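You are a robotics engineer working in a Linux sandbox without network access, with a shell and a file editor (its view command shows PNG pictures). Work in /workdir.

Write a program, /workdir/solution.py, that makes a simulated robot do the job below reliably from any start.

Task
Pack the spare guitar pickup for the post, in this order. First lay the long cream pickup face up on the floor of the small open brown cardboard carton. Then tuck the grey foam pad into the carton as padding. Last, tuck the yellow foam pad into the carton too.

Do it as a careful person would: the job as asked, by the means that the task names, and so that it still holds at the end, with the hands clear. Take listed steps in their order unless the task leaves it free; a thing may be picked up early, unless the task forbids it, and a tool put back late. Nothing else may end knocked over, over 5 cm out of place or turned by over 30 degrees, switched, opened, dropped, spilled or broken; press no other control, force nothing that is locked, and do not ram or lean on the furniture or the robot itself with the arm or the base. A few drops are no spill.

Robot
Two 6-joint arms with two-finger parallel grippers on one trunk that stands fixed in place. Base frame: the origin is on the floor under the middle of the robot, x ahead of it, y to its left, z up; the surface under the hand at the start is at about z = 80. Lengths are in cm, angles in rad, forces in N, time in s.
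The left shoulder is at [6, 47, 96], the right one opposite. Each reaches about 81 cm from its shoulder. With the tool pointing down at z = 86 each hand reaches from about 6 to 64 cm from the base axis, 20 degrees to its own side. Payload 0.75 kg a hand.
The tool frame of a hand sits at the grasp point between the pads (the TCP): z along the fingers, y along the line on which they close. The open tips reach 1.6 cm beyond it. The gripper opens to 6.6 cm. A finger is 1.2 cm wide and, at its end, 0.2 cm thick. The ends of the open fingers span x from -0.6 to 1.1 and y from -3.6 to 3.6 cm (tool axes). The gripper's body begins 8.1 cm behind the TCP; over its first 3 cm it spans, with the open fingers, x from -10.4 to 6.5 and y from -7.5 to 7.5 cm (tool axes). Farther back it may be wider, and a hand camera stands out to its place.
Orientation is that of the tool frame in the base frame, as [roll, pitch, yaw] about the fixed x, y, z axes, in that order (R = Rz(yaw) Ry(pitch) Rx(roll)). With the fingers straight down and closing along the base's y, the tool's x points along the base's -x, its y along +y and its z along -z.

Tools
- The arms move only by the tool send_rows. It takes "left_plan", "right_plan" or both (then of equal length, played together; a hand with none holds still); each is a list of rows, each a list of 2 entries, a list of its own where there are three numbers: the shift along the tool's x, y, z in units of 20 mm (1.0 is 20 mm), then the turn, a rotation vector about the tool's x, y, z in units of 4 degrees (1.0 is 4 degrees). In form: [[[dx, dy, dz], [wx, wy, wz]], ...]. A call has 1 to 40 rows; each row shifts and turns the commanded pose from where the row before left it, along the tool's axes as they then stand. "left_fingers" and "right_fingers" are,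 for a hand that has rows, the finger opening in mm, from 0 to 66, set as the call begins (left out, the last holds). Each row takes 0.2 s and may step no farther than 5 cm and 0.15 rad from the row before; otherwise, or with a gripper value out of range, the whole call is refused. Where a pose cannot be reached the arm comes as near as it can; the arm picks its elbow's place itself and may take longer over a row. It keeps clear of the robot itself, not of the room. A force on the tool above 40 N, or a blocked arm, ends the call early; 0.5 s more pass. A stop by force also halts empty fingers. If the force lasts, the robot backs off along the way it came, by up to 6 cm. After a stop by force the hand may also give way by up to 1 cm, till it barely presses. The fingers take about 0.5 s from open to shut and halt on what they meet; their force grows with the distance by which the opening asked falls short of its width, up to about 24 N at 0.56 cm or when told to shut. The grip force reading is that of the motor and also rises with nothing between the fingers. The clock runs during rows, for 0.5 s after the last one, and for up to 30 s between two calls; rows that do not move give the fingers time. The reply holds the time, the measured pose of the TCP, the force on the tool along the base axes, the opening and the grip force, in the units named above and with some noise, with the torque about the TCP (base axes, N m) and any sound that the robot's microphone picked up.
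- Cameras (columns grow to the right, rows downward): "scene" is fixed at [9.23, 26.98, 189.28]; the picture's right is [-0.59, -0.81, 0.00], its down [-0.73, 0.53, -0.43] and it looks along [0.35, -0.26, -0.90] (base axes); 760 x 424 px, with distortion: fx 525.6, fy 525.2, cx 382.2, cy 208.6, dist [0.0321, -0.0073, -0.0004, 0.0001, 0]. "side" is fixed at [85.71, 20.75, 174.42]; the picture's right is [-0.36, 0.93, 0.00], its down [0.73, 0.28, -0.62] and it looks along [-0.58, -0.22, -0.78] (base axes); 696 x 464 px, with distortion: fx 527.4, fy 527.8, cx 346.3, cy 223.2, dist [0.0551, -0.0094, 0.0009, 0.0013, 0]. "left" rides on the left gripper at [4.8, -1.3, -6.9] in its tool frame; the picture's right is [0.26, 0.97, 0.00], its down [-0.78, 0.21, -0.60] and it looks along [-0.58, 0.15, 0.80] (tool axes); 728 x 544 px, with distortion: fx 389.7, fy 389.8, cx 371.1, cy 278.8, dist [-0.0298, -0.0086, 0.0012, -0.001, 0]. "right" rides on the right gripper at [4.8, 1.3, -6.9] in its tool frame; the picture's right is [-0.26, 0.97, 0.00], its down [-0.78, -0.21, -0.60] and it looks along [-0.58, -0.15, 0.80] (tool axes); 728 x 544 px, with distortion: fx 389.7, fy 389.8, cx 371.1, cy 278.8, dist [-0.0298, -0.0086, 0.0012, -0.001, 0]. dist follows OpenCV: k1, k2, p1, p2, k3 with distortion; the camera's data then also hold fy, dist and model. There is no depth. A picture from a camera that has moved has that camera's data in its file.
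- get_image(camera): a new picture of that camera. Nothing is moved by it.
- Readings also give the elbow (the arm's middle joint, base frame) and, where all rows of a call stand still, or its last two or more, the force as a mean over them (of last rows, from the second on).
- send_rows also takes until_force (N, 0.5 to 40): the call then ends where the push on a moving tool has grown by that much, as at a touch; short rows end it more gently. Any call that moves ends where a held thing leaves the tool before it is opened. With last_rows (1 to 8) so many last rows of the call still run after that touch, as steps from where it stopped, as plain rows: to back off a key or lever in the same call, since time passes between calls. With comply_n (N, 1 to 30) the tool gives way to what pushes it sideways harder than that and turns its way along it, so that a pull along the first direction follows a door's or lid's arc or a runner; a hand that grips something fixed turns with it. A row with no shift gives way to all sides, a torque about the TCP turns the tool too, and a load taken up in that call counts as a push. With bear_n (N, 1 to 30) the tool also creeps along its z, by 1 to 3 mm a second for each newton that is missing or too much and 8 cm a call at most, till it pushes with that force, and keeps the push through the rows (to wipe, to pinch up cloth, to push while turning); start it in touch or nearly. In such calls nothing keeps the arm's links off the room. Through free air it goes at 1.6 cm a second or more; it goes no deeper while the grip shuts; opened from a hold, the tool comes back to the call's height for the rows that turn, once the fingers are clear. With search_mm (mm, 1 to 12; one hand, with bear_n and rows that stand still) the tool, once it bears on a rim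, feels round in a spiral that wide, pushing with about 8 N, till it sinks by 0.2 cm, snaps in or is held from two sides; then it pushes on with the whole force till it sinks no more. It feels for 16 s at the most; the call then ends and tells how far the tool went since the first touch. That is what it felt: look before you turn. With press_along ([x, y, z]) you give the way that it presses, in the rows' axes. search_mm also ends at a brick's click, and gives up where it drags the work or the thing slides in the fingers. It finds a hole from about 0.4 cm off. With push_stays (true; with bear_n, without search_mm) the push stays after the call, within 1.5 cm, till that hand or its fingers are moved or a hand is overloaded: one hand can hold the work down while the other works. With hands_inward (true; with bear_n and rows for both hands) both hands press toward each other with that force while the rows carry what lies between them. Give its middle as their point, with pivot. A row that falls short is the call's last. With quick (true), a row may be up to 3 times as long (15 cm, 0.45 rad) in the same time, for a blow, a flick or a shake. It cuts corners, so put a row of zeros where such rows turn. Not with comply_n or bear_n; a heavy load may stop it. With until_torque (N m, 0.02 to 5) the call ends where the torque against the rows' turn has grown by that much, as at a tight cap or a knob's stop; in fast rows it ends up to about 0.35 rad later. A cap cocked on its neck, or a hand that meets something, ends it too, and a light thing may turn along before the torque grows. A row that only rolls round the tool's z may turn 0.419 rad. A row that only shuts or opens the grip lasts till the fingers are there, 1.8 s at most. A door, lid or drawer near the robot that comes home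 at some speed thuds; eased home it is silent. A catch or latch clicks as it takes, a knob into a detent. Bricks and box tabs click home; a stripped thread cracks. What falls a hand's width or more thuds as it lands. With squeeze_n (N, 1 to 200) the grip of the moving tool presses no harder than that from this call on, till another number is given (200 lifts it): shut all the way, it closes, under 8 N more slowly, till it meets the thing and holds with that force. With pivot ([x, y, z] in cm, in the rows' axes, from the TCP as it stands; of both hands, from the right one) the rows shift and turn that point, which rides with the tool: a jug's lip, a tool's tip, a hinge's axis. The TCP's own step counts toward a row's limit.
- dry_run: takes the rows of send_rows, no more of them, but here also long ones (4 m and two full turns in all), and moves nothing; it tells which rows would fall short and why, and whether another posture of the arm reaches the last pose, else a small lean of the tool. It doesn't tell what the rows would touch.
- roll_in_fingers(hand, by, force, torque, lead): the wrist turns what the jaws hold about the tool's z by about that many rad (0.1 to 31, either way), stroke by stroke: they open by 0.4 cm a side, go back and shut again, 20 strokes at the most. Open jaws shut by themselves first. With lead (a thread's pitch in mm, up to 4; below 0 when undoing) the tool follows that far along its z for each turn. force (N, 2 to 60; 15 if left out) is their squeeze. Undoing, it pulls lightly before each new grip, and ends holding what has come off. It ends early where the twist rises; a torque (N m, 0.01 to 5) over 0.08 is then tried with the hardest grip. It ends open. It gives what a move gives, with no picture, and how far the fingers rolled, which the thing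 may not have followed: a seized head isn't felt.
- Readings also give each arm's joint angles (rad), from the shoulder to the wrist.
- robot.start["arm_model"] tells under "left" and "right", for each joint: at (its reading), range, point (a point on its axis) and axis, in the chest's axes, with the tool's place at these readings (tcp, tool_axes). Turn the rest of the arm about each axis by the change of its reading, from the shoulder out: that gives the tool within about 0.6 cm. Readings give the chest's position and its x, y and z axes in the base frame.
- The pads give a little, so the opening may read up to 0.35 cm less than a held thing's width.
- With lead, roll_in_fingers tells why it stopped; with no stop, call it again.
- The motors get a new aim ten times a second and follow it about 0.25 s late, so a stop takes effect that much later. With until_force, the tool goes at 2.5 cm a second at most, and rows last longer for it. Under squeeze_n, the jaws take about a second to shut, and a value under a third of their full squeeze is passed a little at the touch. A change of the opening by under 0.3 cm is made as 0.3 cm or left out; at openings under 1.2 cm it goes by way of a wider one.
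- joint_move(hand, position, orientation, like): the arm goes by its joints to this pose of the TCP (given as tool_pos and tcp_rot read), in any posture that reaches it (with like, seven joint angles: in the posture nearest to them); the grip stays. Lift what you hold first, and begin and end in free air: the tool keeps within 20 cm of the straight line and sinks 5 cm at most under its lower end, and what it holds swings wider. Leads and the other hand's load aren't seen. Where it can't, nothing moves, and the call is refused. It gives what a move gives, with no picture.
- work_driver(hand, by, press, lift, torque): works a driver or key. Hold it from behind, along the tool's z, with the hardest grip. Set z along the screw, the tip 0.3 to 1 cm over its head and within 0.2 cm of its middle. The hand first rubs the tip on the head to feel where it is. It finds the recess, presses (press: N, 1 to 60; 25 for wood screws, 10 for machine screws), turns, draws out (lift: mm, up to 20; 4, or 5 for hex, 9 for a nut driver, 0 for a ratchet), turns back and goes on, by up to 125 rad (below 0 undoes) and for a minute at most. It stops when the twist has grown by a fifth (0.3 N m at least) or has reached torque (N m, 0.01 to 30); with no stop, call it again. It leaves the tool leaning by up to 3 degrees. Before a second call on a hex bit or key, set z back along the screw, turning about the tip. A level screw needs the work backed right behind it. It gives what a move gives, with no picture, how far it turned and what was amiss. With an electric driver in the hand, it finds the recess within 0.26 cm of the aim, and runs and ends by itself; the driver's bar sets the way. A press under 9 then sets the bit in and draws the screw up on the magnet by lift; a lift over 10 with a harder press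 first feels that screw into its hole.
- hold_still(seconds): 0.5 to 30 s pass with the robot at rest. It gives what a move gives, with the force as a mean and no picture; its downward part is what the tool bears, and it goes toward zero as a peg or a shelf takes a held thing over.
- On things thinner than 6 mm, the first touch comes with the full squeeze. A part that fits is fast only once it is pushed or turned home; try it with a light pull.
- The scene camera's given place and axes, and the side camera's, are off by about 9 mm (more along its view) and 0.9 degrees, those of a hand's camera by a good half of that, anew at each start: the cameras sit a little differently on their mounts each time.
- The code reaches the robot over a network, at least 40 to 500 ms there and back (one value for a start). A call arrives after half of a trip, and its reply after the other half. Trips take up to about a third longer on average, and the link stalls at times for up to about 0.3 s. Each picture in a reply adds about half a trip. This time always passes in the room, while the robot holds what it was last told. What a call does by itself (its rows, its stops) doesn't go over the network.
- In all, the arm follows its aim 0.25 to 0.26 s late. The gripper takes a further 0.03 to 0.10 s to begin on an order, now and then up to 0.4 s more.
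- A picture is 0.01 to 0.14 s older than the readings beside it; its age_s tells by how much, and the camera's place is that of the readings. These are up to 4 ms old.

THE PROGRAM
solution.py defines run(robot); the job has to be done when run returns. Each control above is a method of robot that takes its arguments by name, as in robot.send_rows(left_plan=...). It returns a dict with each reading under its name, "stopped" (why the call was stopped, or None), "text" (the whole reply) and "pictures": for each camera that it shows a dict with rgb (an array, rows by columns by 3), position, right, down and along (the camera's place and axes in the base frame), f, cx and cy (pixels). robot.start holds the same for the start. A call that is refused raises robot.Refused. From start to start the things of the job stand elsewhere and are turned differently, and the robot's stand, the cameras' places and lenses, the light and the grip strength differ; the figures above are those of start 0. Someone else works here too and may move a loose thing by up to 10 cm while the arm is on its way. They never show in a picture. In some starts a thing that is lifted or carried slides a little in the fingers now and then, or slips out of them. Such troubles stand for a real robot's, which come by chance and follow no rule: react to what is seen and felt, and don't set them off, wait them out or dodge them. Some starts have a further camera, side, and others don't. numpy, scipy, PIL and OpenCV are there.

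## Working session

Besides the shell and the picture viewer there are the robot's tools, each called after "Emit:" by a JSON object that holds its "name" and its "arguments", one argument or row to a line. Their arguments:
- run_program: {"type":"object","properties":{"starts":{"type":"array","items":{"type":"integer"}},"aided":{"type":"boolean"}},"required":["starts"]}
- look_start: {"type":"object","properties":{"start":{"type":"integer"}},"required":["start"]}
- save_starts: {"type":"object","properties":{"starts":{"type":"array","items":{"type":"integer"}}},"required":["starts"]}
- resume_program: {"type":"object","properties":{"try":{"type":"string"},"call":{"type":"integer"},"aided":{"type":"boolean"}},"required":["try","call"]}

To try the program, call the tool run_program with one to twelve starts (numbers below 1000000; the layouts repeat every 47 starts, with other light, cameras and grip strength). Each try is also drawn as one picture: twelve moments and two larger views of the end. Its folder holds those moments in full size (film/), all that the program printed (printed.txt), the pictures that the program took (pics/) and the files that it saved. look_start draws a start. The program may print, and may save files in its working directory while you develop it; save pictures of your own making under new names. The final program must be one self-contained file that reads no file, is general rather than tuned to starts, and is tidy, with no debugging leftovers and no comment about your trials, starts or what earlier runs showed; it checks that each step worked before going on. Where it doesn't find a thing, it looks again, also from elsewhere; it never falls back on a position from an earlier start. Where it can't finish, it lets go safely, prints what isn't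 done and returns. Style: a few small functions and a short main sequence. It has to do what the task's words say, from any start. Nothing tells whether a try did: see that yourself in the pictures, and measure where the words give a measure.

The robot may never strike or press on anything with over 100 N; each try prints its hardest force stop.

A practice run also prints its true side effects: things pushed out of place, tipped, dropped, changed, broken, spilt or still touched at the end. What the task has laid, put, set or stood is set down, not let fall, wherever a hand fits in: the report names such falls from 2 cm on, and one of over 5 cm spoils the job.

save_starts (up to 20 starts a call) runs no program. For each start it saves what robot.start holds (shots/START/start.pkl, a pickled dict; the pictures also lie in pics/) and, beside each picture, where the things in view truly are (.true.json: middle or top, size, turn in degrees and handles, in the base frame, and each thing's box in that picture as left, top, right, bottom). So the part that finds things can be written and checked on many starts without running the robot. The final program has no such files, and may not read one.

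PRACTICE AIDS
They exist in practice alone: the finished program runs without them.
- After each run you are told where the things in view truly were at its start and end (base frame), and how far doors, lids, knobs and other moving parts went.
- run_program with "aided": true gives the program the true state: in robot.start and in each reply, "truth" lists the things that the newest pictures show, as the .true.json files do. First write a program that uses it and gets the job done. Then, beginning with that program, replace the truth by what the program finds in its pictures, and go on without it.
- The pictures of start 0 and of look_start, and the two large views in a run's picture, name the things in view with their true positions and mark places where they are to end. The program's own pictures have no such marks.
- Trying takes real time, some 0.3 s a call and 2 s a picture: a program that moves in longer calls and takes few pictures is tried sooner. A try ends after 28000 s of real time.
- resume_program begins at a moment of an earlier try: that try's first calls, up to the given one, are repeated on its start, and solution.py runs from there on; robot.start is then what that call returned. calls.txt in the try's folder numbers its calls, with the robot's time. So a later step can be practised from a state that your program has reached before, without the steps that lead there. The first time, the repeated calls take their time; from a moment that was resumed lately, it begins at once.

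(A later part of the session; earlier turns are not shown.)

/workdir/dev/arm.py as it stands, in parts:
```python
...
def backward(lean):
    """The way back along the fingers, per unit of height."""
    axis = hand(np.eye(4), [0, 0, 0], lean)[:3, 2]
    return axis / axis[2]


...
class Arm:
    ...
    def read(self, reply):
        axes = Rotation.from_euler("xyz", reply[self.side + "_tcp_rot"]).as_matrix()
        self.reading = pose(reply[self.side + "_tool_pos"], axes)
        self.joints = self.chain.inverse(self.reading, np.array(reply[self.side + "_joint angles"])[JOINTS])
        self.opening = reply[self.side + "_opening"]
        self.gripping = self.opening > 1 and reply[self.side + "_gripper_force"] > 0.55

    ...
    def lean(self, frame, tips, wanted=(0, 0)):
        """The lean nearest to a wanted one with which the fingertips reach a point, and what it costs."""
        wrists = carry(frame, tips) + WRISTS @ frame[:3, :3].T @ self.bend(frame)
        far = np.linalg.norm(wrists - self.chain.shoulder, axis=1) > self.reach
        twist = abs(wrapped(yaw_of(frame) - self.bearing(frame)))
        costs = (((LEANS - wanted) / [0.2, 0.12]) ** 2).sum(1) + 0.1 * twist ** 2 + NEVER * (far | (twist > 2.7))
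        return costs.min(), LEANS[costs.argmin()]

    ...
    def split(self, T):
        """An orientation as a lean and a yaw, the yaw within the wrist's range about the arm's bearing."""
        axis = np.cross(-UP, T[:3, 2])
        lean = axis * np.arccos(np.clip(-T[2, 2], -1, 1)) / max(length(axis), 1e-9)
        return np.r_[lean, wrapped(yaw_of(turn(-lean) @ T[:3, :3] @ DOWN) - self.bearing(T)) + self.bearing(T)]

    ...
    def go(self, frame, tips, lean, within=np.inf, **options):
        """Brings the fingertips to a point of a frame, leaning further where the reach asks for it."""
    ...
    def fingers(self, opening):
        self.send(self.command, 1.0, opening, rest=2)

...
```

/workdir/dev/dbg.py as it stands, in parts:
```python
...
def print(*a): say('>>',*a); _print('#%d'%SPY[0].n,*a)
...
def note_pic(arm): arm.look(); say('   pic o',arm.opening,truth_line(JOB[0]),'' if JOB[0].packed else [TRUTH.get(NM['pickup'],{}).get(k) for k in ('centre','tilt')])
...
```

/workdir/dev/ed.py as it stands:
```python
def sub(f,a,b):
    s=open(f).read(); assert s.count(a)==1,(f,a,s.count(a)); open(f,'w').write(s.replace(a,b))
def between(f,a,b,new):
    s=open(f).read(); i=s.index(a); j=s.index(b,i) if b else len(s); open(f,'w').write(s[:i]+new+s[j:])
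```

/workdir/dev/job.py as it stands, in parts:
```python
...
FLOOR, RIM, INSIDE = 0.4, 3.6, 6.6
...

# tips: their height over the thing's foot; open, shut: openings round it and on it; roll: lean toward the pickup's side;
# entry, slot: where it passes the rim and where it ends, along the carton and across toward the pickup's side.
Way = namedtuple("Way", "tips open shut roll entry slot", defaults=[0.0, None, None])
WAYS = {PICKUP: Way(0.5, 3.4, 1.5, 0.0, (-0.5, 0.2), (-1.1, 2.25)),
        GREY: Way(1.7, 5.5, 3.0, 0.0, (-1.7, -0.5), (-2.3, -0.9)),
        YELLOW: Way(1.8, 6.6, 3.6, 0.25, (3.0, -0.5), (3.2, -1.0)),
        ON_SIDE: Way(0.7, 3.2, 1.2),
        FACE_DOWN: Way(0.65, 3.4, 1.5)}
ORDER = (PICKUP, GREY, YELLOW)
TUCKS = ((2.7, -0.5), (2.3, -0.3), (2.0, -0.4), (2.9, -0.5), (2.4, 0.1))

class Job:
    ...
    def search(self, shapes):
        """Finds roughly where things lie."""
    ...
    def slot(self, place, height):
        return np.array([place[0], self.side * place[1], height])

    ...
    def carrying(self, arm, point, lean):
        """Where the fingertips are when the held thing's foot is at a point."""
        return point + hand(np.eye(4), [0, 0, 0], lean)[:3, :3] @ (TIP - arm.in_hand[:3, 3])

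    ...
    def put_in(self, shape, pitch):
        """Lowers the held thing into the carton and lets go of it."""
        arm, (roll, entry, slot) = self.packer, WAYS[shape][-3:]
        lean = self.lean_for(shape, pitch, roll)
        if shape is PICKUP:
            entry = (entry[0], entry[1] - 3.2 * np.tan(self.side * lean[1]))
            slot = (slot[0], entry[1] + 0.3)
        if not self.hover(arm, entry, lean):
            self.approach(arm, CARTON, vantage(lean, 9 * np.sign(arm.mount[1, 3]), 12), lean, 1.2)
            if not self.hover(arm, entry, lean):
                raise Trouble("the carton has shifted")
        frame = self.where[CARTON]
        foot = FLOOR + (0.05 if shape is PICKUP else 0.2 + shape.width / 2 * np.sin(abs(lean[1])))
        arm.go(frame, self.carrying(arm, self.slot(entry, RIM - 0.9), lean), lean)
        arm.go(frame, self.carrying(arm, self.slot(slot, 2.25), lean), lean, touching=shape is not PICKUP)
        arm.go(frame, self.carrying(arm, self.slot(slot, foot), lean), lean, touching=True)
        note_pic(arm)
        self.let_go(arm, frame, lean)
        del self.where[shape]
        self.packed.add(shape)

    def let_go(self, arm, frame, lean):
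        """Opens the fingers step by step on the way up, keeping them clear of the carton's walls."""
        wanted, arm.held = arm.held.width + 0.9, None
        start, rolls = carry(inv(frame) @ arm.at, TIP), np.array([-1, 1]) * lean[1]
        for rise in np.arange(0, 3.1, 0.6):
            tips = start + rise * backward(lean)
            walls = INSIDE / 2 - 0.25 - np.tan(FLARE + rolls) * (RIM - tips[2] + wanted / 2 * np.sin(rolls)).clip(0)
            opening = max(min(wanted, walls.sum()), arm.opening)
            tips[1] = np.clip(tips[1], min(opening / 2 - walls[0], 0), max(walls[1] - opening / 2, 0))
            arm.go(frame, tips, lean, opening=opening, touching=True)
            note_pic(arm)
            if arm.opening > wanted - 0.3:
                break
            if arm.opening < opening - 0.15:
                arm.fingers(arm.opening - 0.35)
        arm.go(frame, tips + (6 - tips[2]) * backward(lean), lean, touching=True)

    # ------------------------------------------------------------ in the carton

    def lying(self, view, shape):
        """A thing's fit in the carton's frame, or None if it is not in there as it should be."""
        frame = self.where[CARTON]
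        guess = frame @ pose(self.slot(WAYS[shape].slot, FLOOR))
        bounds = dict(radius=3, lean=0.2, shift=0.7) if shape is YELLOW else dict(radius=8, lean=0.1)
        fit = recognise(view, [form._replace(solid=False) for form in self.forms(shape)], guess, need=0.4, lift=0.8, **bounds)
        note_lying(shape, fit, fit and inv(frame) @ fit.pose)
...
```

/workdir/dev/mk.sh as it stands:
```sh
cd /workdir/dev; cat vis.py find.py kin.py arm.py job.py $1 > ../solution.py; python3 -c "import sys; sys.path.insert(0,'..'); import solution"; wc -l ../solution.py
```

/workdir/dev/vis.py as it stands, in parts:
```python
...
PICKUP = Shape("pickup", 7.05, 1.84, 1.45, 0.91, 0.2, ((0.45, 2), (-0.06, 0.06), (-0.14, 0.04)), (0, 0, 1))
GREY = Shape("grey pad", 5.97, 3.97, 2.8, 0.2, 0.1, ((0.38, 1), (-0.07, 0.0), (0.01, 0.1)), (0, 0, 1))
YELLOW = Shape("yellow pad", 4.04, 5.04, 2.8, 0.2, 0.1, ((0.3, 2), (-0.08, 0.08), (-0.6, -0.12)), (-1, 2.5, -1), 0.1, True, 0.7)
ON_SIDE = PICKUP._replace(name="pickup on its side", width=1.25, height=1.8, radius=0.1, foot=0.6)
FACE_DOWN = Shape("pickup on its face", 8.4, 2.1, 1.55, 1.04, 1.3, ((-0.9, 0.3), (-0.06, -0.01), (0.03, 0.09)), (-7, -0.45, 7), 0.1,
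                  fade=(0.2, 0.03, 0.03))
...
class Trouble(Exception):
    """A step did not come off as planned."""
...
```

View /tmp/m1.png

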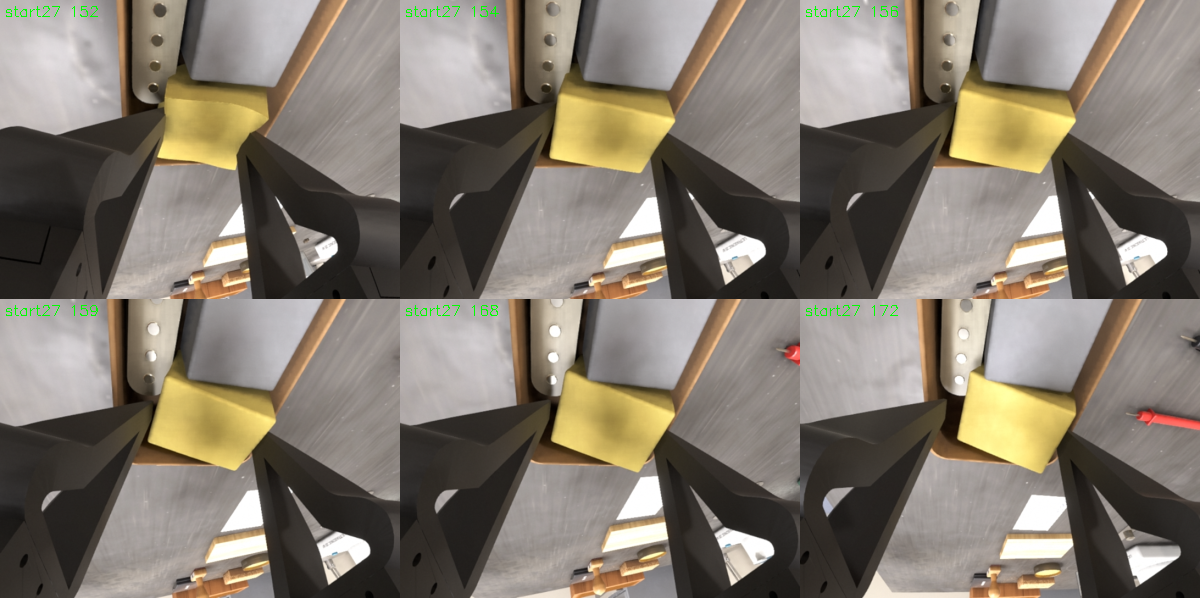

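```bash
cd /workdir/dev; cat > lg.py <<'E'
import glob,re,sys
for d in sorted(sum([glob.glob(f'/workdir/runs/{r}_*') for r in sys.argv[2:]],[])):
    L=open(d+'/log.txt').read().split('\n'); sh=None
    for i,l in enumerate(L):
        if '== put_in' in l: sh=l.split('put_in ')[1][:4]
        if '== let_go' in l and sh==sys.argv[1]:
            o=d.split('/')[-1].replace('_start','_').ljust(7)
            tilt=re.search(r'tilt (\d+)',L[i-2]).group(1); z=re.search(r'to \[(.*?)\] err \[(.*?)\]',L[i-2]); z=float(z.group(1).split()[2])+float(z.group(2).split()[2])
            o+='t%s z%.1f '%(tilt,z-80)
            for x in L[i-1:]:
                if '== survey' in x: break
                if 'pic o' in x:
                    m=re.search(r'pic o ([\d.]+) TRUTH carton \[.*?\] \S+ z([\d.]+).*'+sh+r' \[(.*?)\] z([\d.]+) yaw(\S+) top([\d.]+)',x)
                    o+='| %.1f c%.1f y%.1f p%.1f '%(float(m.group(1)),float(m.group(2))-81.8,float(m.group(3).split()[1]),float(m.group(6))-80)
            rest=[x for x in L[i:] if 'lying '+sh in x][:4 if sh=='yell' else 1]
            o+='=> '+' '.join('%.1f'%(float(re.search(sh+r' \[[^]]*\] z\S+ yaw\S+ top([\d.]+)',x).group(1))-80) for x in rest)
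            print(o[:230])
E
python3 lg.py yell 013 018 019; python3 lg.py grey 018 019
```

```text
013_10 t14 z3.3 | 3.5 c0.0 y-0.6 p4.6 | 5.1 c0.0 y-0.6 p4.8 | 5.5 c0.0 y-0.6 p5.0 => 5.9 3.9
013_12 t14 z3.1 | 3.5 c0.0 y-0.8 p4.8 | 5.2 c0.0 y-0.7 p4.7 => 5.9 5.1 3.8 3.2
013_16 t35 z2.9 | 3.6 c0.0 y-0.6 p4.1 | 4.8 c0.0 y-0.8 p4.4 | 5.1 c0.1 y-0.8 p4.7 | 5.6 c0.0 y-0.8 p4.8 => 4.8 3.4
013_7  t14 z2.8 | 3.7 c0.0 y-0.5 p4.5 | 5.0 c0.0 y-0.7 p4.6 | 5.4 c0.0 y-0.7 p4.7 => 4.9 3.2
013_8  t23 z3.0 | 3.6 c0.0 y-0.7 p4.4 | 5.2 c0.0 y-0.7 p4.7 => 4.7 3.3
013_9  t28 z2.4 | 3.6 c0.0 y-0.3 p3.8 | 4.9 c0.0 y-0.4 p4.9 | 5.2 c0.0 y-0.6 p4.5 => 4.5 3.7
018_14 t14 z2.8 | 3.5 c0.0 y-0.3 p4.3 | 5.0 c0.0 y-0.4 p5.4 | 5.4 c0.0 y-0.6 p4.7 | 5.8 c0.0 y-0.7 p4.6 => 4.6 3.5
018_15 t14 z3.8 | 3.6 c0.0 y-0.5 p5.2 | 5.6 c0.0 y-0.7 p4.6 | 5.9 c0.0 y-0.7 p4.6 => 4.6 3.6 3.3
018_17 t20 z3.3 | 3.6 c0.0 y-0.6 p4.5 | 5.1 c0.1 y-0.6 p4.7 | 5.1 c0.1 y-0.6 p4.7 | 5.3 c0.1 y-0.7 p4.8 | 5.9 c0.0 y-0.8 p5.0 => 5.0 3.4
018_18 t14 z2.8 | 3.5 c0.0 y-0.7 p4.4 | 5.0 c0.0 y-0.8 p4.4 | 5.3 c0.0 y-0.7 p4.5 | 5.5 c0.1 y-0.8 p4.5 | 5.2 c0.9 y-0.8 p5.2 | 5.0 c1.4 y-0.9 p5.7 | 6.0 c0.0 y-0.8 p4.5 => 4.5 3.3
018_19 t14 z3.1 | 3.5 c0.0 y-0.8 p4.4 | 5.2 c0.0 y-0.7 p4.7 | 5.5 c0.0 y-0.7 p4.7 | 6.0 c0.0 y-0.8 p4.7 => 4.7 3.3
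018_20 t28 z2.7 | 3.6 c0.0 y-0.7 p3.9 | 4.8 c0.0 y-0.8 p4.1 | 5.0 c0.2 y-0.7 p4.4 | 5.2 c0.2 y-0.9 p4.6 | 6.0 c0.0 y-0.8 p4.5 => 4.5 3.4
018_21 t28 z3.1 | 3.7 c0.0 y-0.7 p4.4 | 5.0 c0.1 y-0.8 p4.6 | 5.1 c0.4 y-0.6 p5.0 | 6.0 c0.0 y-0.7 p5.3 => 5.3 3.3
018_22 t15 z3.1 | 3.7 c0.0 y-0.8 p4.8 | 5.3 c0.0 y-0.7 p5.0 | 5.8 c0.0 y-0.7 p5.0 => 5.0 3.4
019_23 t18 z3.7 | 3.5 c0.0 y-0.7 p4.6 | 5.3 c0.0 y-0.5 p5.3 | 5.8 c0.0 y-0.8 p5.1 => 5.0 3.6
019_24 t17 z3.3 | 3.5 c0.0 y-0.8 p4.3 | 5.1 c0.0 y-0.7 p4.3 | 5.2 c0.1 y-0.7 p4.3 | 5.9 c0.0 y-0.8 p4.6 => 4.6 3.4
019_25 t21 z2.9 | 3.5 c0.0 y-0.5 p5.5 | 5.0 c0.0 y-0.6 p4.7 | 5.5 c0.0 y-0.8 p4.8 | 5.9 c0.0 y-0.8 p4.8 => 4.8 3.6
019_26 t14 z3.3 | 3.7 c0.0 y-0.6 p4.5 | 5.3 c0.0 y-0.6 p4.8 | 5.7 c0.0 y-0.8 p4.5 => 4.5 3.8 3.5 3.6
019_27 t18 z3.0 | 3.5 c0.0 y-0.4 p4.3 | 5.0 c0.0 y-0.8 p4.4 | 5.1 c0.5 y-0.8 p4.8 | 5.3 c1.0 y-0.8 p5.4 | 5.5 c1.8 y-0.8 p6.3 | 5.5 c2.1 y-0.7 p6.7 | 5.5 c2.9 y-0.6 p7.5 => 4.4 3.4
019_28 t14 z2.9 | 3.6 c0.0 y-0.7 p4.3 | 5.0 c0.0 y-0.7 p4.4 | 5.3 c0.1 y-0.7 p4.6 | 5.9 c0.0 y-0.8 p4.7 => 4.7 3.3
019_29 t24 z3.4 | 3.7 c0.0 y-0.7 p4.4 | 5.3 c0.0 y-0.7 p4.6 | 5.7 c0.0 y-0.7 p4.5 => 4.5 3.5
019_30 t14 z3.0 | 3.5 c0.0 y-0.7 p4.4 | 5.2 c0.0 y-0.7 p4.4 | 5.3 c0.3 y-0.8 p4.9 | 6.0 c0.0 y-0.7 p4.8 => 4.8 3.3
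018_14 t0 z2.2 | 2.9 c0.0 y-0.8 p3.5 | 4.9 c0.0 y-0.7 p3.4 => 3.2
018_15 t4 z2.8 | 3.0 c0.0 y-1.1 p3.7 | 4.8 c0.0 y-0.6 p3.5 => 3.2
018_17 t12 z2.7 | 2.9 c0.0 y-0.8 p3.7 | 4.8 c0.0 y-0.7 p3.2 => 3.2
018_18 t0 z2.3 | 2.8 c0.0 y-1.0 p3.4 | 4.8 c0.0 y-0.6 p3.4 => 3.2
018_19 t0 z2.4 | 2.9 c0.0 y-1.1 p3.5 | 4.0 c0.7 y-0.7 p3.9 | 4.9 c0.0 y-0.8 p4.2 => 3.2
018_20 t12 z2.2 | 2.9 c0.0 y-1.1 p3.6 | 3.9 c0.2 y-0.6 p3.6 | 4.9 c0.0 y-0.6 p3.6 => 3.2
018_21 t14 z2.3 | 3.0 c0.0 y-0.7 p3.6 | 4.8 c0.0 y-0.6 p3.2 => 3.2
018_22 t0 z2.1 | 3.1 c0.0 y-0.7 p3.4 | 4.9 c0.0 y-0.7 p3.3 => 3.2
019_23 t12 z2.7 | 2.8 c0.0 y-1.2 p3.6 | 4.8 c0.0 y-0.6 p3.3 => 3.2
019_24 t2 z2.6 | 2.8 c0.0 y-0.9 p3.5 | 4.8 c0.0 y-0.6 p3.2 => 3.2
019_25 t4 z2.3 | 3.0 c0.0 y-1.0 p3.3 | 4.8 c0.0 y-0.6 p3.4 => 3.2
019_26 t4 z2.6 | 2.9 c0.0 y-0.9 p3.9 | 4.9 c0.0 y-0.5 p3.5 => 3.2
019_27 t4 z2.7 | 2.8 c0.0 y-0.9 p3.6 | 4.8 c0.0 y-0.6 p3.2 => 3.2
019_28 t2 z2.3 | 3.0 c0.0 y-0.8 p3.4 | 4.9 c0.0 y-0.6 p3.5 => 3.2
019_29 t10 z2.3 | 3.1 c0.0 y-0.8 p3.4 | 4.8 c0.0 y-0.6 p3.3 => 3.2
019_30 t8 z1.9 | 2.9 c0.0 y-0.8 p3.5 | 3.8 c0.6 y-0.6 p4.0 | 4.9 c0.0 y-0.7 p3.2 => 3.2
```

```bash
cd /workdir/dev; python3 - <<'E'
from ed import *
between('job.py','# tips: their height','ORDER =','''# tips: their height over the thing's foot; open, shut: openings round it and on it; roll: lean toward the pickup's side;
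# entry, slot: where it passes the rim and where it ends, along the carton and across toward the pickup's side;
# release: where, across and up, upright fingers have room to let go of a pad.
Way = namedtuple("Way", "tips open shut roll entry slot release", defaults=[0.0, None, None, None])
WAYS = {PICKUP: Way(0.5, 3.4, 1.5, 0.0, (-0.5, 0.2), (-1.1, 2.25)),
        GREY: Way(1.7, 5.5, 3.0, 0.0, (-1.7, -0.5), (-2.3, -0.9), (-0.3, 2.6)),
        YELLOW: Way(1.8, 6.6, 3.6, 0.25, (3.0, -0.5), (3.2, -1.0), (-0.55, 3.15)),
        ON_SIDE: Way(0.7, 3.2, 1.2),
        FACE_DOWN: Way(0.65, 3.4, 1.5)}
''')
sub('job.py','arm, (roll, entry, slot) = self.packer, WAYS[shape][-3:]','arm, (roll, entry, slot, release) = self.packer, WAYS[shape][-4:]')
between('job.py','        foot = FLOOR + (0.05 if','    # ------------------------------------------------------------ in the carton','''        arm.go(frame, self.carrying(arm, self.slot(entry, RIM - 0.9), lean), lean)
        arm.go(frame, self.carrying(arm, self.slot(slot, 2.25), lean), lean, touching=shape is not PICKUP)
        tips = self.carrying(arm, self.slot(slot, FLOOR + 0.05), lean)
        if release:
            tips[2] = release[1] + 1.5 * abs(lean[1])
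        arm.go(frame, tips, lean, touching=True)
        note_pic(arm)
        if release:
            tips[1] = self.side * release[0] - lean[1]
        self.let_go(arm, frame, tips, lean)
        del self.where[shape]
        self.packed.add(shape)

    def let_go(self, arm, frame, tips, lean):
        """Opens the fingers and eases them before they rise: pressing on both walls, they would take the carton along."""
        width, arm.held = arm.held.width, None
        for _ in range(4):
            arm.go(frame, tips, lean, opening=width + 0.95, touching=True)
            note_pic(arm)
            free = arm.opening > width + 0.6
            arm.fingers(arm.opening - 0.35)
            tips = tips + backward(lean) * (6 - tips[2] if free else 0.6)
            arm.go(frame, tips, lean, touching=True)
            note_pic(arm)
            if free:
                return
        raise Trouble("the fingers are caught in the carton")

''')
E
sh mk.sh dbg.py
```

```text
1054 ../solution.py
```

Emit:
{"name": "run_program", "arguments": {
  "starts": [27,18,31,32,33,16],
  "aided": true
}}

```text
start 27: the program ran to its end; ended at 219 s after 147 calls; force stops 0; side effects: none; picture: runs/020_start27/film.png
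truly, at the start (base frame, cm): cream spare pickup middle [34.6, 13.1, 80.7], turned -71.0 degrees; screw box top [45.8, 4.4, 80.4], turned 85.0 degrees; grey foam cleaning pad middle [35.1, 33.7, 81.4]; open screw carton middle [45.8, 4.4, 81.8], turned 85.0 degrees; yellow foam wax applicator middle [48.2, -13.3, 81.4]; nine volt battery middle [31.5, 21.3, 80.8], turned -90.0 degrees; third tuning peg middle [59.8, 26.7, 83.3], turned to 0.0 degrees (shut 0.0, open 360.0); second tuning peg middle [59.8, 30.1, 83.3], turned to 0.0 degrees (shut 0.0, open 360.0); white index card middle [58.0, -19.0, 80.0], turned -90.0 degrees; first tuning peg middle [59.8, 33.5, 83.3], turned to 0.0 degrees (shut 0.0, open 360.0); third string post middle [62.9, 26.7, 85.7], turned to 0.0 degrees (shut 0.0, open 360.0); second string post middle [62.9, 30.1, 85.7], turned to 0.0 degrees (shut 0.0, open 360.0); first string post middle [62.9, 33.5, 85.7], turned to 0.0 degrees (shut 0.0, open 360.0); sixth string post middle [67.1, 26.7, 85.7], turned to -0.0 degrees (shut 0.0, open 360.0); fifth string post middle [67.1, 30.1, 85.7], turned to -0.0 degrees (shut 0.0, open 360.0); fourth string post middle [67.1, 33.5, 85.7], turned to -0.0 degrees (shut 0.0, open 360.0)
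truly, at the end (base frame, cm): cream spare pickup middle [42.6, 6.0, 81.1], turned -95.0 degrees; screw box top [44.8, 5.1, 80.4], turned 86.0 degrees; grey foam cleaning pad middle [45.9, 7.2, 81.8]; open screw carton middle [44.8, 5.1, 81.8], turned 86.0 degrees; yellow foam wax applicator middle [45.4, 2.1, 81.9]; nine volt battery middle [31.5, 21.3, 80.8], turned -90.0 degrees; rubber stamp middle [55.0, -51.0, 83.9], turned -90.0 degrees; ink pad lid middle [53.5, -61.5, 81.4], turned to -0.0 degrees (shut 0.0, open 115.0); black ink pad middle [53.7, -61.5, 80.6], turned -90.0 degrees; first tuning peg middle [59.8, 33.5, 83.3], turned to 0.0 degrees (shut 0.0, open 360.0)
truly, parts that move: third tuning peg turns from 0 (shut) to 360 (open) degrees: 0 at the start, 0 to 0 on the way, 0 at the end; second tuning peg turns from 0 (shut) to 360 (open) degrees: 0 at the start, 0 to 0 on the way, 0 at the end; first tuning peg turns from 0 (shut) to 360 (open) degrees: 0 at the start, 0 to 0 on the way, 0 at the end; third string post turns from 0 (shut) to 360 (open) degrees: 0 at the start, 0 to 0 on the way, 0 at the end; second string post turns from 0 (shut) to 360 (open) degrees: 0 at the start, 0 to 0 on the way, 0 at the end; first string post turns from 0 (shut) to 360 (open) degrees: 0 at the start, 0 to 0 on the way, 0 at the end; sixth string post turns from 0 (shut) to 360 (open) degrees: -0 at the start, -0 to -0 on the way, -0 at the end; fifth string post turns from 0 (shut) to 360 (open) degrees: -0 at the start, -0 to -0 on the way, -0 at the end
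#17 Trying again: the left arm stopped: stopped in row 7 (left hand): the held thing left the tool; the commanded pose is now the measured one
end t219 left TRUTH carton [44.8  5.1] -94 z81.8 | pick [-0.74  2.26] z81.1 yaw-1 top81.9 0 | grey [-2.17 -0.95] z81.8 yaw2 top83.2  | yell [ 2.95 -0.81] z81.9 yaw-3 top83.4

start 18: the program ran to its end; ended at 190 s after 131 calls; force stops 0; side effects: none; picture: runs/020_start18/film.png
truly, at the start (base frame, cm): cream spare pickup middle [26.7, -17.9, 80.7], turned -170.0 degrees; screw box top [44.2, -8.8, 80.4], turned -59.0 degrees; grey foam cleaning pad middle [37.9, 19.7, 81.4]; open screw carton middle [44.2, -8.8, 81.8], turned -59.0 degrees; yellow foam wax applicator middle [31.6, -25.1, 81.4]; nine volt battery middle [31.5, 2.5, 80.8], turned -90.0 degrees; third tuning peg middle [59.8, 26.7, 83.3], turned to 0.0 degrees (shut 0.0, open 360.0); red test probe middle [64.5, 5.0, 80.6], turned -90.0 degrees; black test probe middle [64.5, 13.0, 80.6], turned -90.0 degrees; third string post middle [62.9, 26.7, 85.7], turned to 0.0 degrees (shut 0.0, open 360.0); second tuning peg middle [59.8, 30.1, 83.3], turned to 0.0 degrees (shut 0.0, open 360.0); second string post middle [62.9, 30.1, 85.7], turned to 0.0 degrees (shut 0.0, open 360.0); first tuning peg middle [59.8, 33.5, 83.3], turned to 0.0 degrees (shut 0.0, open 360.0); sixth string post middle [67.1, 26.7, 85.7], turned to -0.0 degrees (shut 0.0, open 360.0); first string post middle [62.9, 33.5, 85.7], turned to 0.0 degrees (shut 0.0, open 360.0); white index card middle [58.0, -19.0, 80.0], turned -90.0 degrees
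truly, at the end (base frame, cm): cream spare pickup middle [42.6, -10.7, 81.1], turned -58.0 degrees; screw box top [44.0, -8.8, 80.4], turned -57.0 degrees; grey foam cleaning pad middle [46.1, -10.0, 81.8]; open screw carton middle [44.0, -8.8, 81.8], turned -57.0 degrees; yellow foam wax applicator middle [43.0, -5.5, 81.8]; rubber stamp middle [55.0, -51.0, 83.9], turned -90.0 degrees; ink pad lid middle [53.5, -61.5, 81.4], turned to -0.0 degrees (shut 0.0, open 115.0); black ink pad middle [53.7, -61.5, 80.6], turned -90.0 degrees; first tuning peg middle [59.8, 33.5, 83.3], turned to 0.0 degrees (shut 0.0, open 360.0)
truly, parts that move: third tuning peg turns from 0 (shut) to 360 (open) degrees: 0 at the start, 0 to 0 on the way, 0 at the end; third string post turns from 0 (shut) to 360 (open) degrees: 0 at the start, 0 to 0 on the way, 0 at the end; second tuning peg turns from 0 (shut) to 360 (open) degrees: 0 at the start, 0 to 0 on the way, 0 at the end; second string post turns from 0 (shut) to 360 (open) degrees: 0 at the start, 0 to 0 on the way, 0 at the end; first tuning peg turns from 0 (shut) to 360 (open) degrees: 0 at the start, 0 to 0 on the way, 0 at the end; sixth string post turns from 0 (shut) to 360 (open) degrees: -0 at the start, -0 to -0 on the way, -0 at the end; first string post turns from 0 (shut) to 360 (open) degrees: 0 at the start, 0 to 0 on the way, 0 at the end; ink pad lid turns from 0 (shut) to 115 (open) degrees: -0 at the start, -0 to -0 on the way, -0 at the end
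end t190 right TRUTH carton [44.  -8.8] 123 z81.8 | pick [-0.83  2.21] z81.1 yaw-1 top81.9 0 | grey [-2.15 -1.11] z81.8 yaw-1 top83.2  | yell [ 3.31 -0.96] z81.8 yaw0 top83.3

start 31: the program ran to its end; ended at 240 s after 179 calls; force stops 0; side effects: none; picture: runs/020_start31/film.png
truly, at the start (base frame, cm): cream spare pickup middle [40.9, 5.1, 80.7], turned -17.0 degrees; screw box top [53.2, 12.2, 80.4], turned -28.0 degrees; grey foam cleaning pad middle [47.3, 35.9, 81.4]; open screw carton middle [53.2, 12.2, 81.8], turned -28.0 degrees; yellow foam wax applicator middle [45.3, -4.5, 81.4]; nine volt battery middle [36.5, 21.1, 80.8], turned -90.0 degrees; white index card middle [63.0, -19.0, 80.0], turned -90.0 degrees; red test probe middle [69.5, 5.0, 80.6], turned -90.0 degrees
truly, at the end (base frame, cm): cream spare pickup middle [53.3, 14.8, 81.1], turned -30.0 degrees; screw box top [52.9, 12.4, 80.4], turned -30.0 degrees; grey foam cleaning pad middle [50.6, 12.7, 81.8]; open screw carton middle [52.9, 12.4, 81.8], turned -30.0 degrees; yellow foam wax applicator middle [55.1, 10.1, 82.0]; nine volt battery middle [36.5, 21.1, 80.8], turned -90.0 degrees; rubber stamp middle [60.0, -51.0, 83.9], turned -90.0 degrees; ink pad lid middle [58.5, -61.5, 81.4], turned to -0.0 degrees (shut 0.0, open 115.0); black ink pad middle [58.7, -61.5, 80.6], turned -90.0 degrees
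truly, parts that move: ink pad lid turns from 0 (shut) to 115 (open) degrees: -0 at the start, -0 to -0 on the way, -0 at the end; third tuning peg turns from 0 (shut) to 360 (open) degrees: 0 at the start, 0 to 0 on the way, 0 at the end; third string post turns from 0 (shut) to 360 (open) degrees: 0 at the start, 0 to 0 on the way, 0 at the end; second tuning peg turns from 0 (shut) to 360 (open) degrees: 0 at the start, 0 to 0 on the way, 0 at the end; second string post turns from 0 (shut) to 360 (open) degrees: 0 at the start, 0 to 0 on the way, 0 at the end; first tuning peg turns from 0 (shut) to 360 (open) degrees: 0 at the start, 0 to 0 on the way, 0 at the end; sixth string post turns from 0 (shut) to 360 (open) degrees: -0 at the start, -0 to -0 on the way, -0 at the end; first string post turns from 0 (shut) to 360 (open) degrees: 0 at the start, 0 to 0 on the way, 0 at the end
#78 Trying again: the yellow pad is not where it was
#119 Trying again: the left arm stopped: stopped in row 7 (left hand): the held thing left the tool; the commanded pose is now the measured one
end t240 left TRUTH carton [52.9 12.4] -30 z81.8 | pick [-0.85  2.28] z81.1 yaw-0 top81.9 0 | grey [-2.14 -0.89] z81.8 yaw1 top83.2  | yell [ 3.06 -0.89] z82.0 yaw3 top83.8

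start 32: the program ran to its end; ended at 183 s after 148 calls; force stops 0; side effects: none; picture: runs/020_start32/film.png
truly, at the start (base frame, cm): cream spare pickup middle [32.3, -12.8, 80.7], turned 178.0 degrees; screw box top [48.7, -8.8, 80.4], turned -109.0 degrees; grey foam cleaning pad middle [37.9, 17.2, 81.4]; open screw carton middle [48.7, -8.8, 81.8], turned -109.0 degrees; yellow foam wax applicator middle [42.0, -22.8, 81.4]; nine volt battery middle [31.5, -1.3, 80.8], turned -90.0 degrees; white index card middle [58.0, -14.0, 80.0], turned -90.0 degrees; maple finish sample middle [62.0, -28.0, 80.6], turned -86.0 degrees; rubber stamp middle [55.0, -46.0, 83.9], turned -90.0 degrees; red test probe middle [64.5, 10.0, 80.6], turned -90.0 degrees; black test probe middle [64.5, 18.0, 80.6], turned -90.0 degrees; third tuning peg middle [59.8, 31.7, 83.3], turned to 0.0 degrees (shut 0.0, open 360.0); third string post middle [62.9, 31.7, 85.7], turned to 0.0 degrees (shut 0.0, open 360.0); second tuning peg middle [59.9, 35.1, 83.3], turned to 0.0 degrees (shut 0.0, open 360.0); second string post middle [62.9, 35.1, 85.7], turned to 0.0 degrees (shut 0.0, open 360.0); sixth string post middle [67.1, 31.7, 85.7], turned to -0.0 degrees (shut 0.0, open 360.0)
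truly, at the end (base frame, cm): cream spare pickup middle [45.8, -9.1, 81.1], turned -111.0 degrees; screw box top [48.3, -8.9, 80.4], turned -111.0 degrees; grey foam cleaning pad middle [48.2, -11.0, 81.8]; open screw carton middle [48.3, -8.9, 81.8], turned -111.0 degrees; yellow foam wax applicator middle [50.2, -6.3, 81.8]; ink pad lid middle [53.5, -56.5, 81.4], turned to -0.0 degrees (shut 0.0, open 115.0); rubber stamp middle [55.0, -46.0, 83.9], turned -90.0 degrees; black ink pad middle [53.7, -56.5, 80.6], turned -90.0 degrees; first tuning peg middle [59.9, 38.5, 83.3], turned to 0.0 degrees (shut 0.0, open 360.0); second tuning peg middle [59.9, 35.1, 83.3], turned to 0.0 degrees (shut 0.0, open 360.0); first string post middle [62.9, 38.5, 85.7], turned to 0.0 degrees (shut 0.0, open 360.0); third tuning peg middle [59.8, 31.7, 83.3], turned to 0.0 degrees (shut 0.0, open 360.0); second string post middle [62.9, 35.1, 85.7], turned to 0.0 degrees (shut 0.0, open 360.0)
truly, parts that move: third tuning peg turns from 0 (shut) to 360 (open) degrees: 0 at the start, 0 to 0 on the way, 0 at the end; third string post turns from 0 (shut) to 360 (open) degrees: 0 at the start, 0 to 0 on the way, 0 at the end; second tuning peg turns from 0 (shut) to 360 (open) degrees: 0 at the start, 0 to 0 on the way, 0 at the end; second string post turns from 0 (shut) to 360 (open) degrees: 0 at the start, 0 to 0 on the way, 0 at the end; sixth string post turns from 0 (shut) to 360 (open) degrees: -0 at the start, -0 to -0 on the way, -0 at the end; first tuning peg turns from 0 (shut) to 360 (open) degrees: 0 at the start, 0 to 0 on the way, 0 at the end; first string post turns from 0 (shut) to 360 (open) degrees: 0 at the start, 0 to 0 on the way, 0 at the end; ink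 pad lid turns from 0 (shut) to 115 (open) degrees: -0 at the start, -0 to -0 on the way, -0 at the end
end t183 right TRUTH carton [48.3 -8.9] 69 z81.8 | pick [-1.08  2.26] z81.1 yaw-0 top81.9 0 | grey [-2.   -0.66] z81.8 yaw2 top83.2  | yell [ 3.11 -0.84] z81.8 yaw5 top83.2

start 33: the program ran to its end; ended at 176 s after 133 calls; force stops 0; side effects: none; picture: runs/020_start33/film.png
truly, at the start (base frame, cm): cream spare pickup middle [25.8, 0.8, 80.7], turned -133.0 degrees; screw box top [41.7, 13.7, 80.4], turned -79.0 degrees; grey foam cleaning pad middle [38.7, 30.3, 81.4]; open screw carton middle [41.7, 13.7, 81.8], turned -79.0 degrees; yellow foam wax applicator middle [31.1, -9.5, 81.4]; nine volt battery middle [31.5, 20.1, 80.8], turned -90.0 degrees; first tuning peg middle [59.8, 28.5, 83.3], turned to 0.0 degrees (shut 0.0, open 360.0); first string post middle [62.9, 28.5, 85.7], turned to 0.0 degrees (shut 0.0, open 360.0); second tuning peg middle [59.8, 25.1, 83.3], turned to 0.0 degrees (shut 0.0, open 360.0); white index card middle [58.0, -24.0, 80.0], turned -90.0 degrees; red test probe middle [64.5, 0.0, 80.6], turned -90.0 degrees; second string post middle [62.9, 25.1, 85.7], turned to 0.0 degrees (shut 0.0, open 360.0); third tuning peg middle [59.8, 21.7, 83.3], turned to 0.0 degrees (shut 0.0, open 360.0); black test probe middle [64.5, 8.0, 80.6], turned -90.0 degrees; fourth string post middle [67.1, 28.5, 85.7], turned to -0.0 degrees (shut 0.0, open 360.0); fifth string post middle [67.1, 25.1, 85.7], turned to -0.0 degrees (shut 0.0, open 360.0)
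truly, at the end (base frame, cm): cream spare pickup middle [39.0, 14.4, 81.1], turned -78.0 degrees; screw box top [41.5, 13.8, 80.4], turned -78.0 degrees; grey foam cleaning pad middle [41.9, 16.2, 81.8]; open screw carton middle [41.5, 13.8, 81.8], turned -78.0 degrees; yellow foam wax applicator middle [42.9, 11.0, 81.9]; nine volt battery middle [31.5, 20.1, 80.8], turned -90.0 degrees; rubber stamp middle [55.0, -56.0, 83.9], turned -90.0 degrees; ink pad lid middle [53.5, -66.5, 81.4], turned to -0.0 degrees (shut 0.0, open 115.0); black ink pad middle [53.7, -66.5, 80.6], turned -90.0 degrees
truly, parts that move: first tuning peg turns from 0 (shut) to 360 (open) degrees: 0 at the start, 0 to 0 on the way, 0 at the end; first string post turns from 0 (shut) to 360 (open) degrees: 0 at the start, 0 to 0 on the way, 0 at the end; second tuning peg turns from 0 (shut) to 360 (open) degrees: 0 at the start, 0 to 0 on the way, 0 at the end; second string post turns from 0 (shut) to 360 (open) degrees: 0 at the start, 0 to 0 on the way, 0 at the end; third tuning peg turns from 0 (shut) to 360 (open) degrees: 0 at the start, 0 to 0 on the way, 0 at the end; fourth string post turns from 0 (shut) to 360 (open) degrees: -0 at the start, -0 to -0 on the way, -0 at the end; fifth string post turns from 0 (shut) to 360 (open) degrees: -0 at the start, -0 to -0 on the way, -0 at the end; sixth string post turns from 0 (shut) to 360 (open) degrees: -0 at the start, -0 to -0 on the way, -0 at the end
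end t176 left TRUTH carton [41.5 13.8] -78 z81.8 | pick [-1.11  2.32] z81.1 yaw0 top81.9 0 | grey [-2.26 -0.89] z81.8 yaw4 top83.2  | yell [ 3.03 -0.79] z81.9 yaw-0 top83.4

start 16: the program ran to its end; ended at 144 s after 119 calls; force stops 0; side effects: none; picture: runs/020_start16/film.png
truly, at the start (base frame, cm): cream spare pickup middle [40.3, -18.1, 80.7], turned -14.0 degrees; screw box top [54.8, -1.7, 80.4], turned 103.0 degrees; grey foam cleaning pad middle [43.8, -10.0, 81.4]; open screw carton middle [54.8, -1.7, 81.8], turned 103.0 degrees; yellow foam wax applicator middle [34.4, -26.5, 81.4]; nine volt battery middle [36.5, -4.3, 80.8], turned -90.0 degrees; third tuning peg middle [64.8, 26.7, 83.3], turned to 0.0 degrees (shut 0.0, open 360.0); red test probe middle [69.5, 5.0, 80.6], turned -90.0 degrees; third string post middle [67.9, 26.7, 85.7], turned to 0.0 degrees (shut 0.0, open 360.0); black test probe middle [69.5, 13.0, 80.6], turned -90.0 degrees; second tuning peg middle [64.8, 30.1, 83.3], turned to 0.0 degrees (shut 0.0, open 360.0); second string post middle [67.9, 30.1, 85.7], turned to 0.0 degrees (shut 0.0, open 360.0); first tuning peg middle [64.8, 33.5, 83.3], turned to 0.0 degrees (shut 0.0, open 360.0)
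truly, at the end (base frame, cm): cream spare pickup middle [50.6, -10.0, 81.1], turned 101.0 degrees; screw box top [52.6, -8.7, 80.4], turned 101.0 degrees; grey foam cleaning pad middle [53.7, -10.7, 81.8]; open screw carton middle [52.6, -8.7, 81.8], turned 101.0 degrees; yellow foam wax applicator middle [52.8, -5.3, 81.9]; rubber stamp middle [60.0, -51.0, 83.9], turned -90.0 degrees; ink pad lid middle [58.5, -61.5, 81.4], turned to -0.0 degrees (shut 0.0, open 115.0); black ink pad middle [58.7, -61.5, 80.6], turned -90.0 degrees
truly, parts that move: third tuning peg turns from 0 (shut) to 360 (open) degrees: 0 at the start, 0 to 0 on the way, 0 at the end; third string post turns from 0 (shut) to 360 (open) degrees: 0 at the start, 0 to 0 on the way, 0 at the end; second tuning peg turns from 0 (shut) to 360 (open) degrees: 0 at the start, 0 to 0 on the way, 0 at the end; second string post turns from 0 (shut) to 360 (open) degrees: 0 at the start, 0 to 0 on the way, 0 at the end; first tuning peg turns from 0 (shut) to 360 (open) degrees: 0 at the start, 0 to 0 on the way, 0 at the end; ink pad lid turns from 0 (shut) to 115 (open) degrees: -0 at the start, -0 to -0 on the way, -0 at the end; control plate tone knob turns from 0 (shut) to 300 (open) degrees: 0 at the start, 0 to 0 on the way, 0 at the end; control plate volume knob turns from 0 (shut) to 300 (open) degrees: 0 at the start, 0 to 0 on the way, 0 at the end
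end t144 right TRUTH carton [52.6 -8.7] 101 z81.8 | pick [-0.89  2.21] z81.1 yaw-0 top81.9 0 | grey [-2.17 -0.7 ] z81.8 yaw1 top83.2  | yell [ 3.3  -0.85] z81.9 yaw3 top83.4
```

```bash
cd /workdir/dev; ls; wc -l *.py; python3 lg.py yell 020; cat mk.sh
```

```text
arm.py
col.py
dbg.py
e1.py
e2.py
e3.py
ed.py
find.py
fing.py
fr.py
geo.py
holds.py
job.py
kin.py
lay.py
lg.py
lib0.py
mk.sh
mont.py
old
p1.py
p2.py
p3.py
pics.py
res.py
rp.py
summ.py
t1.py
t10.py
t11.py
t12.py
t13.py
t2.py
t3.py
t4.py
t5.py
t6.py
t7.py
t8.py
t9.py
vis.py
x1.py
x2.py
x3.py
x4.py
xlib.py
   167 arm.py
    27 col.py
    85 dbg.py
    32 e1.py
    22 e2.py
    62 e3.py
     4 ed.py
    92 find.py
    62 fing.py
    17 fr.py
     8 geo.py
    11 holds.py
   435 job.py
    38 kin.py
    25 lay.py
    17 lg.py
    32 lib0.py
    11 mont.py
   156 p1.py
    72 p2.py
    27 p3.py
    15 pics.py
    21 res.py
    38 rp.py
     5 summ.py
    26 t1.py
    24 t10.py
    12 t11.py
    10 t12.py
    20 t13.py
    15 t2.py
    30 t3.py
    17 t4.py
    11 t5.py
    11 t6.py
    17 t7.py
     5 t8.py
    25 t9.py
   237 vis.py
    10 x1.py
    18 x2.py
    16 x3.py
    13 x4.py
    51 xlib.py
  2049 total
020_16 t20 z3.6 | 3.6 c0.0 y-0.8 p4.8 | 6.0 c0.0 y-0.8 p5.1 | 5.6 c0.0 y-0.7 p5.2 => 5.2 3.4
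020_18 t14 z3.5 | 3.6 c0.0 y-0.6 p5.0 | 6.0 c0.0 y-0.7 p5.3 | 5.8 c0.0 y-0.7 p5.3 => 5.3 3.3
020_27 t17 z3.4 | 3.5 c0.0 y-0.4 p4.7 | 6.0 c0.0 y-0.7 p5.0 | 5.6 c0.0 y-0.7 p5.0 => 5.0 3.4
020_31 t17 z3.4 | 3.6 c0.0 y-0.8 p5.0 | 6.0 c0.0 y-0.8 p5.3 | 5.6 c0.0 y-0.8 p5.3 => 5.3 3.6 3.7 3.8
020_32 t17 z3.8 | 3.5 c0.0 y-0.7 p4.9 | 5.9 c0.0 y-0.6 p5.0 | 5.5 c0.0 y-0.7 p5.0 => 5.0 3.8 3.2
020_33 t14 z3.9 | 3.5 c0.0 y-0.8 p5.0 | 6.0 c0.0 y-0.7 p5.2 | 5.6 c0.0 y-0.7 p5.3 => 5.3 3.4
cd /workdir/dev; cat vis.py find.py kin.py arm.py job.py $1 > ../solution.py; python3 -c "import sys; sys.path.insert(0,'..'); import solution"; wc -l ../solution.py
```

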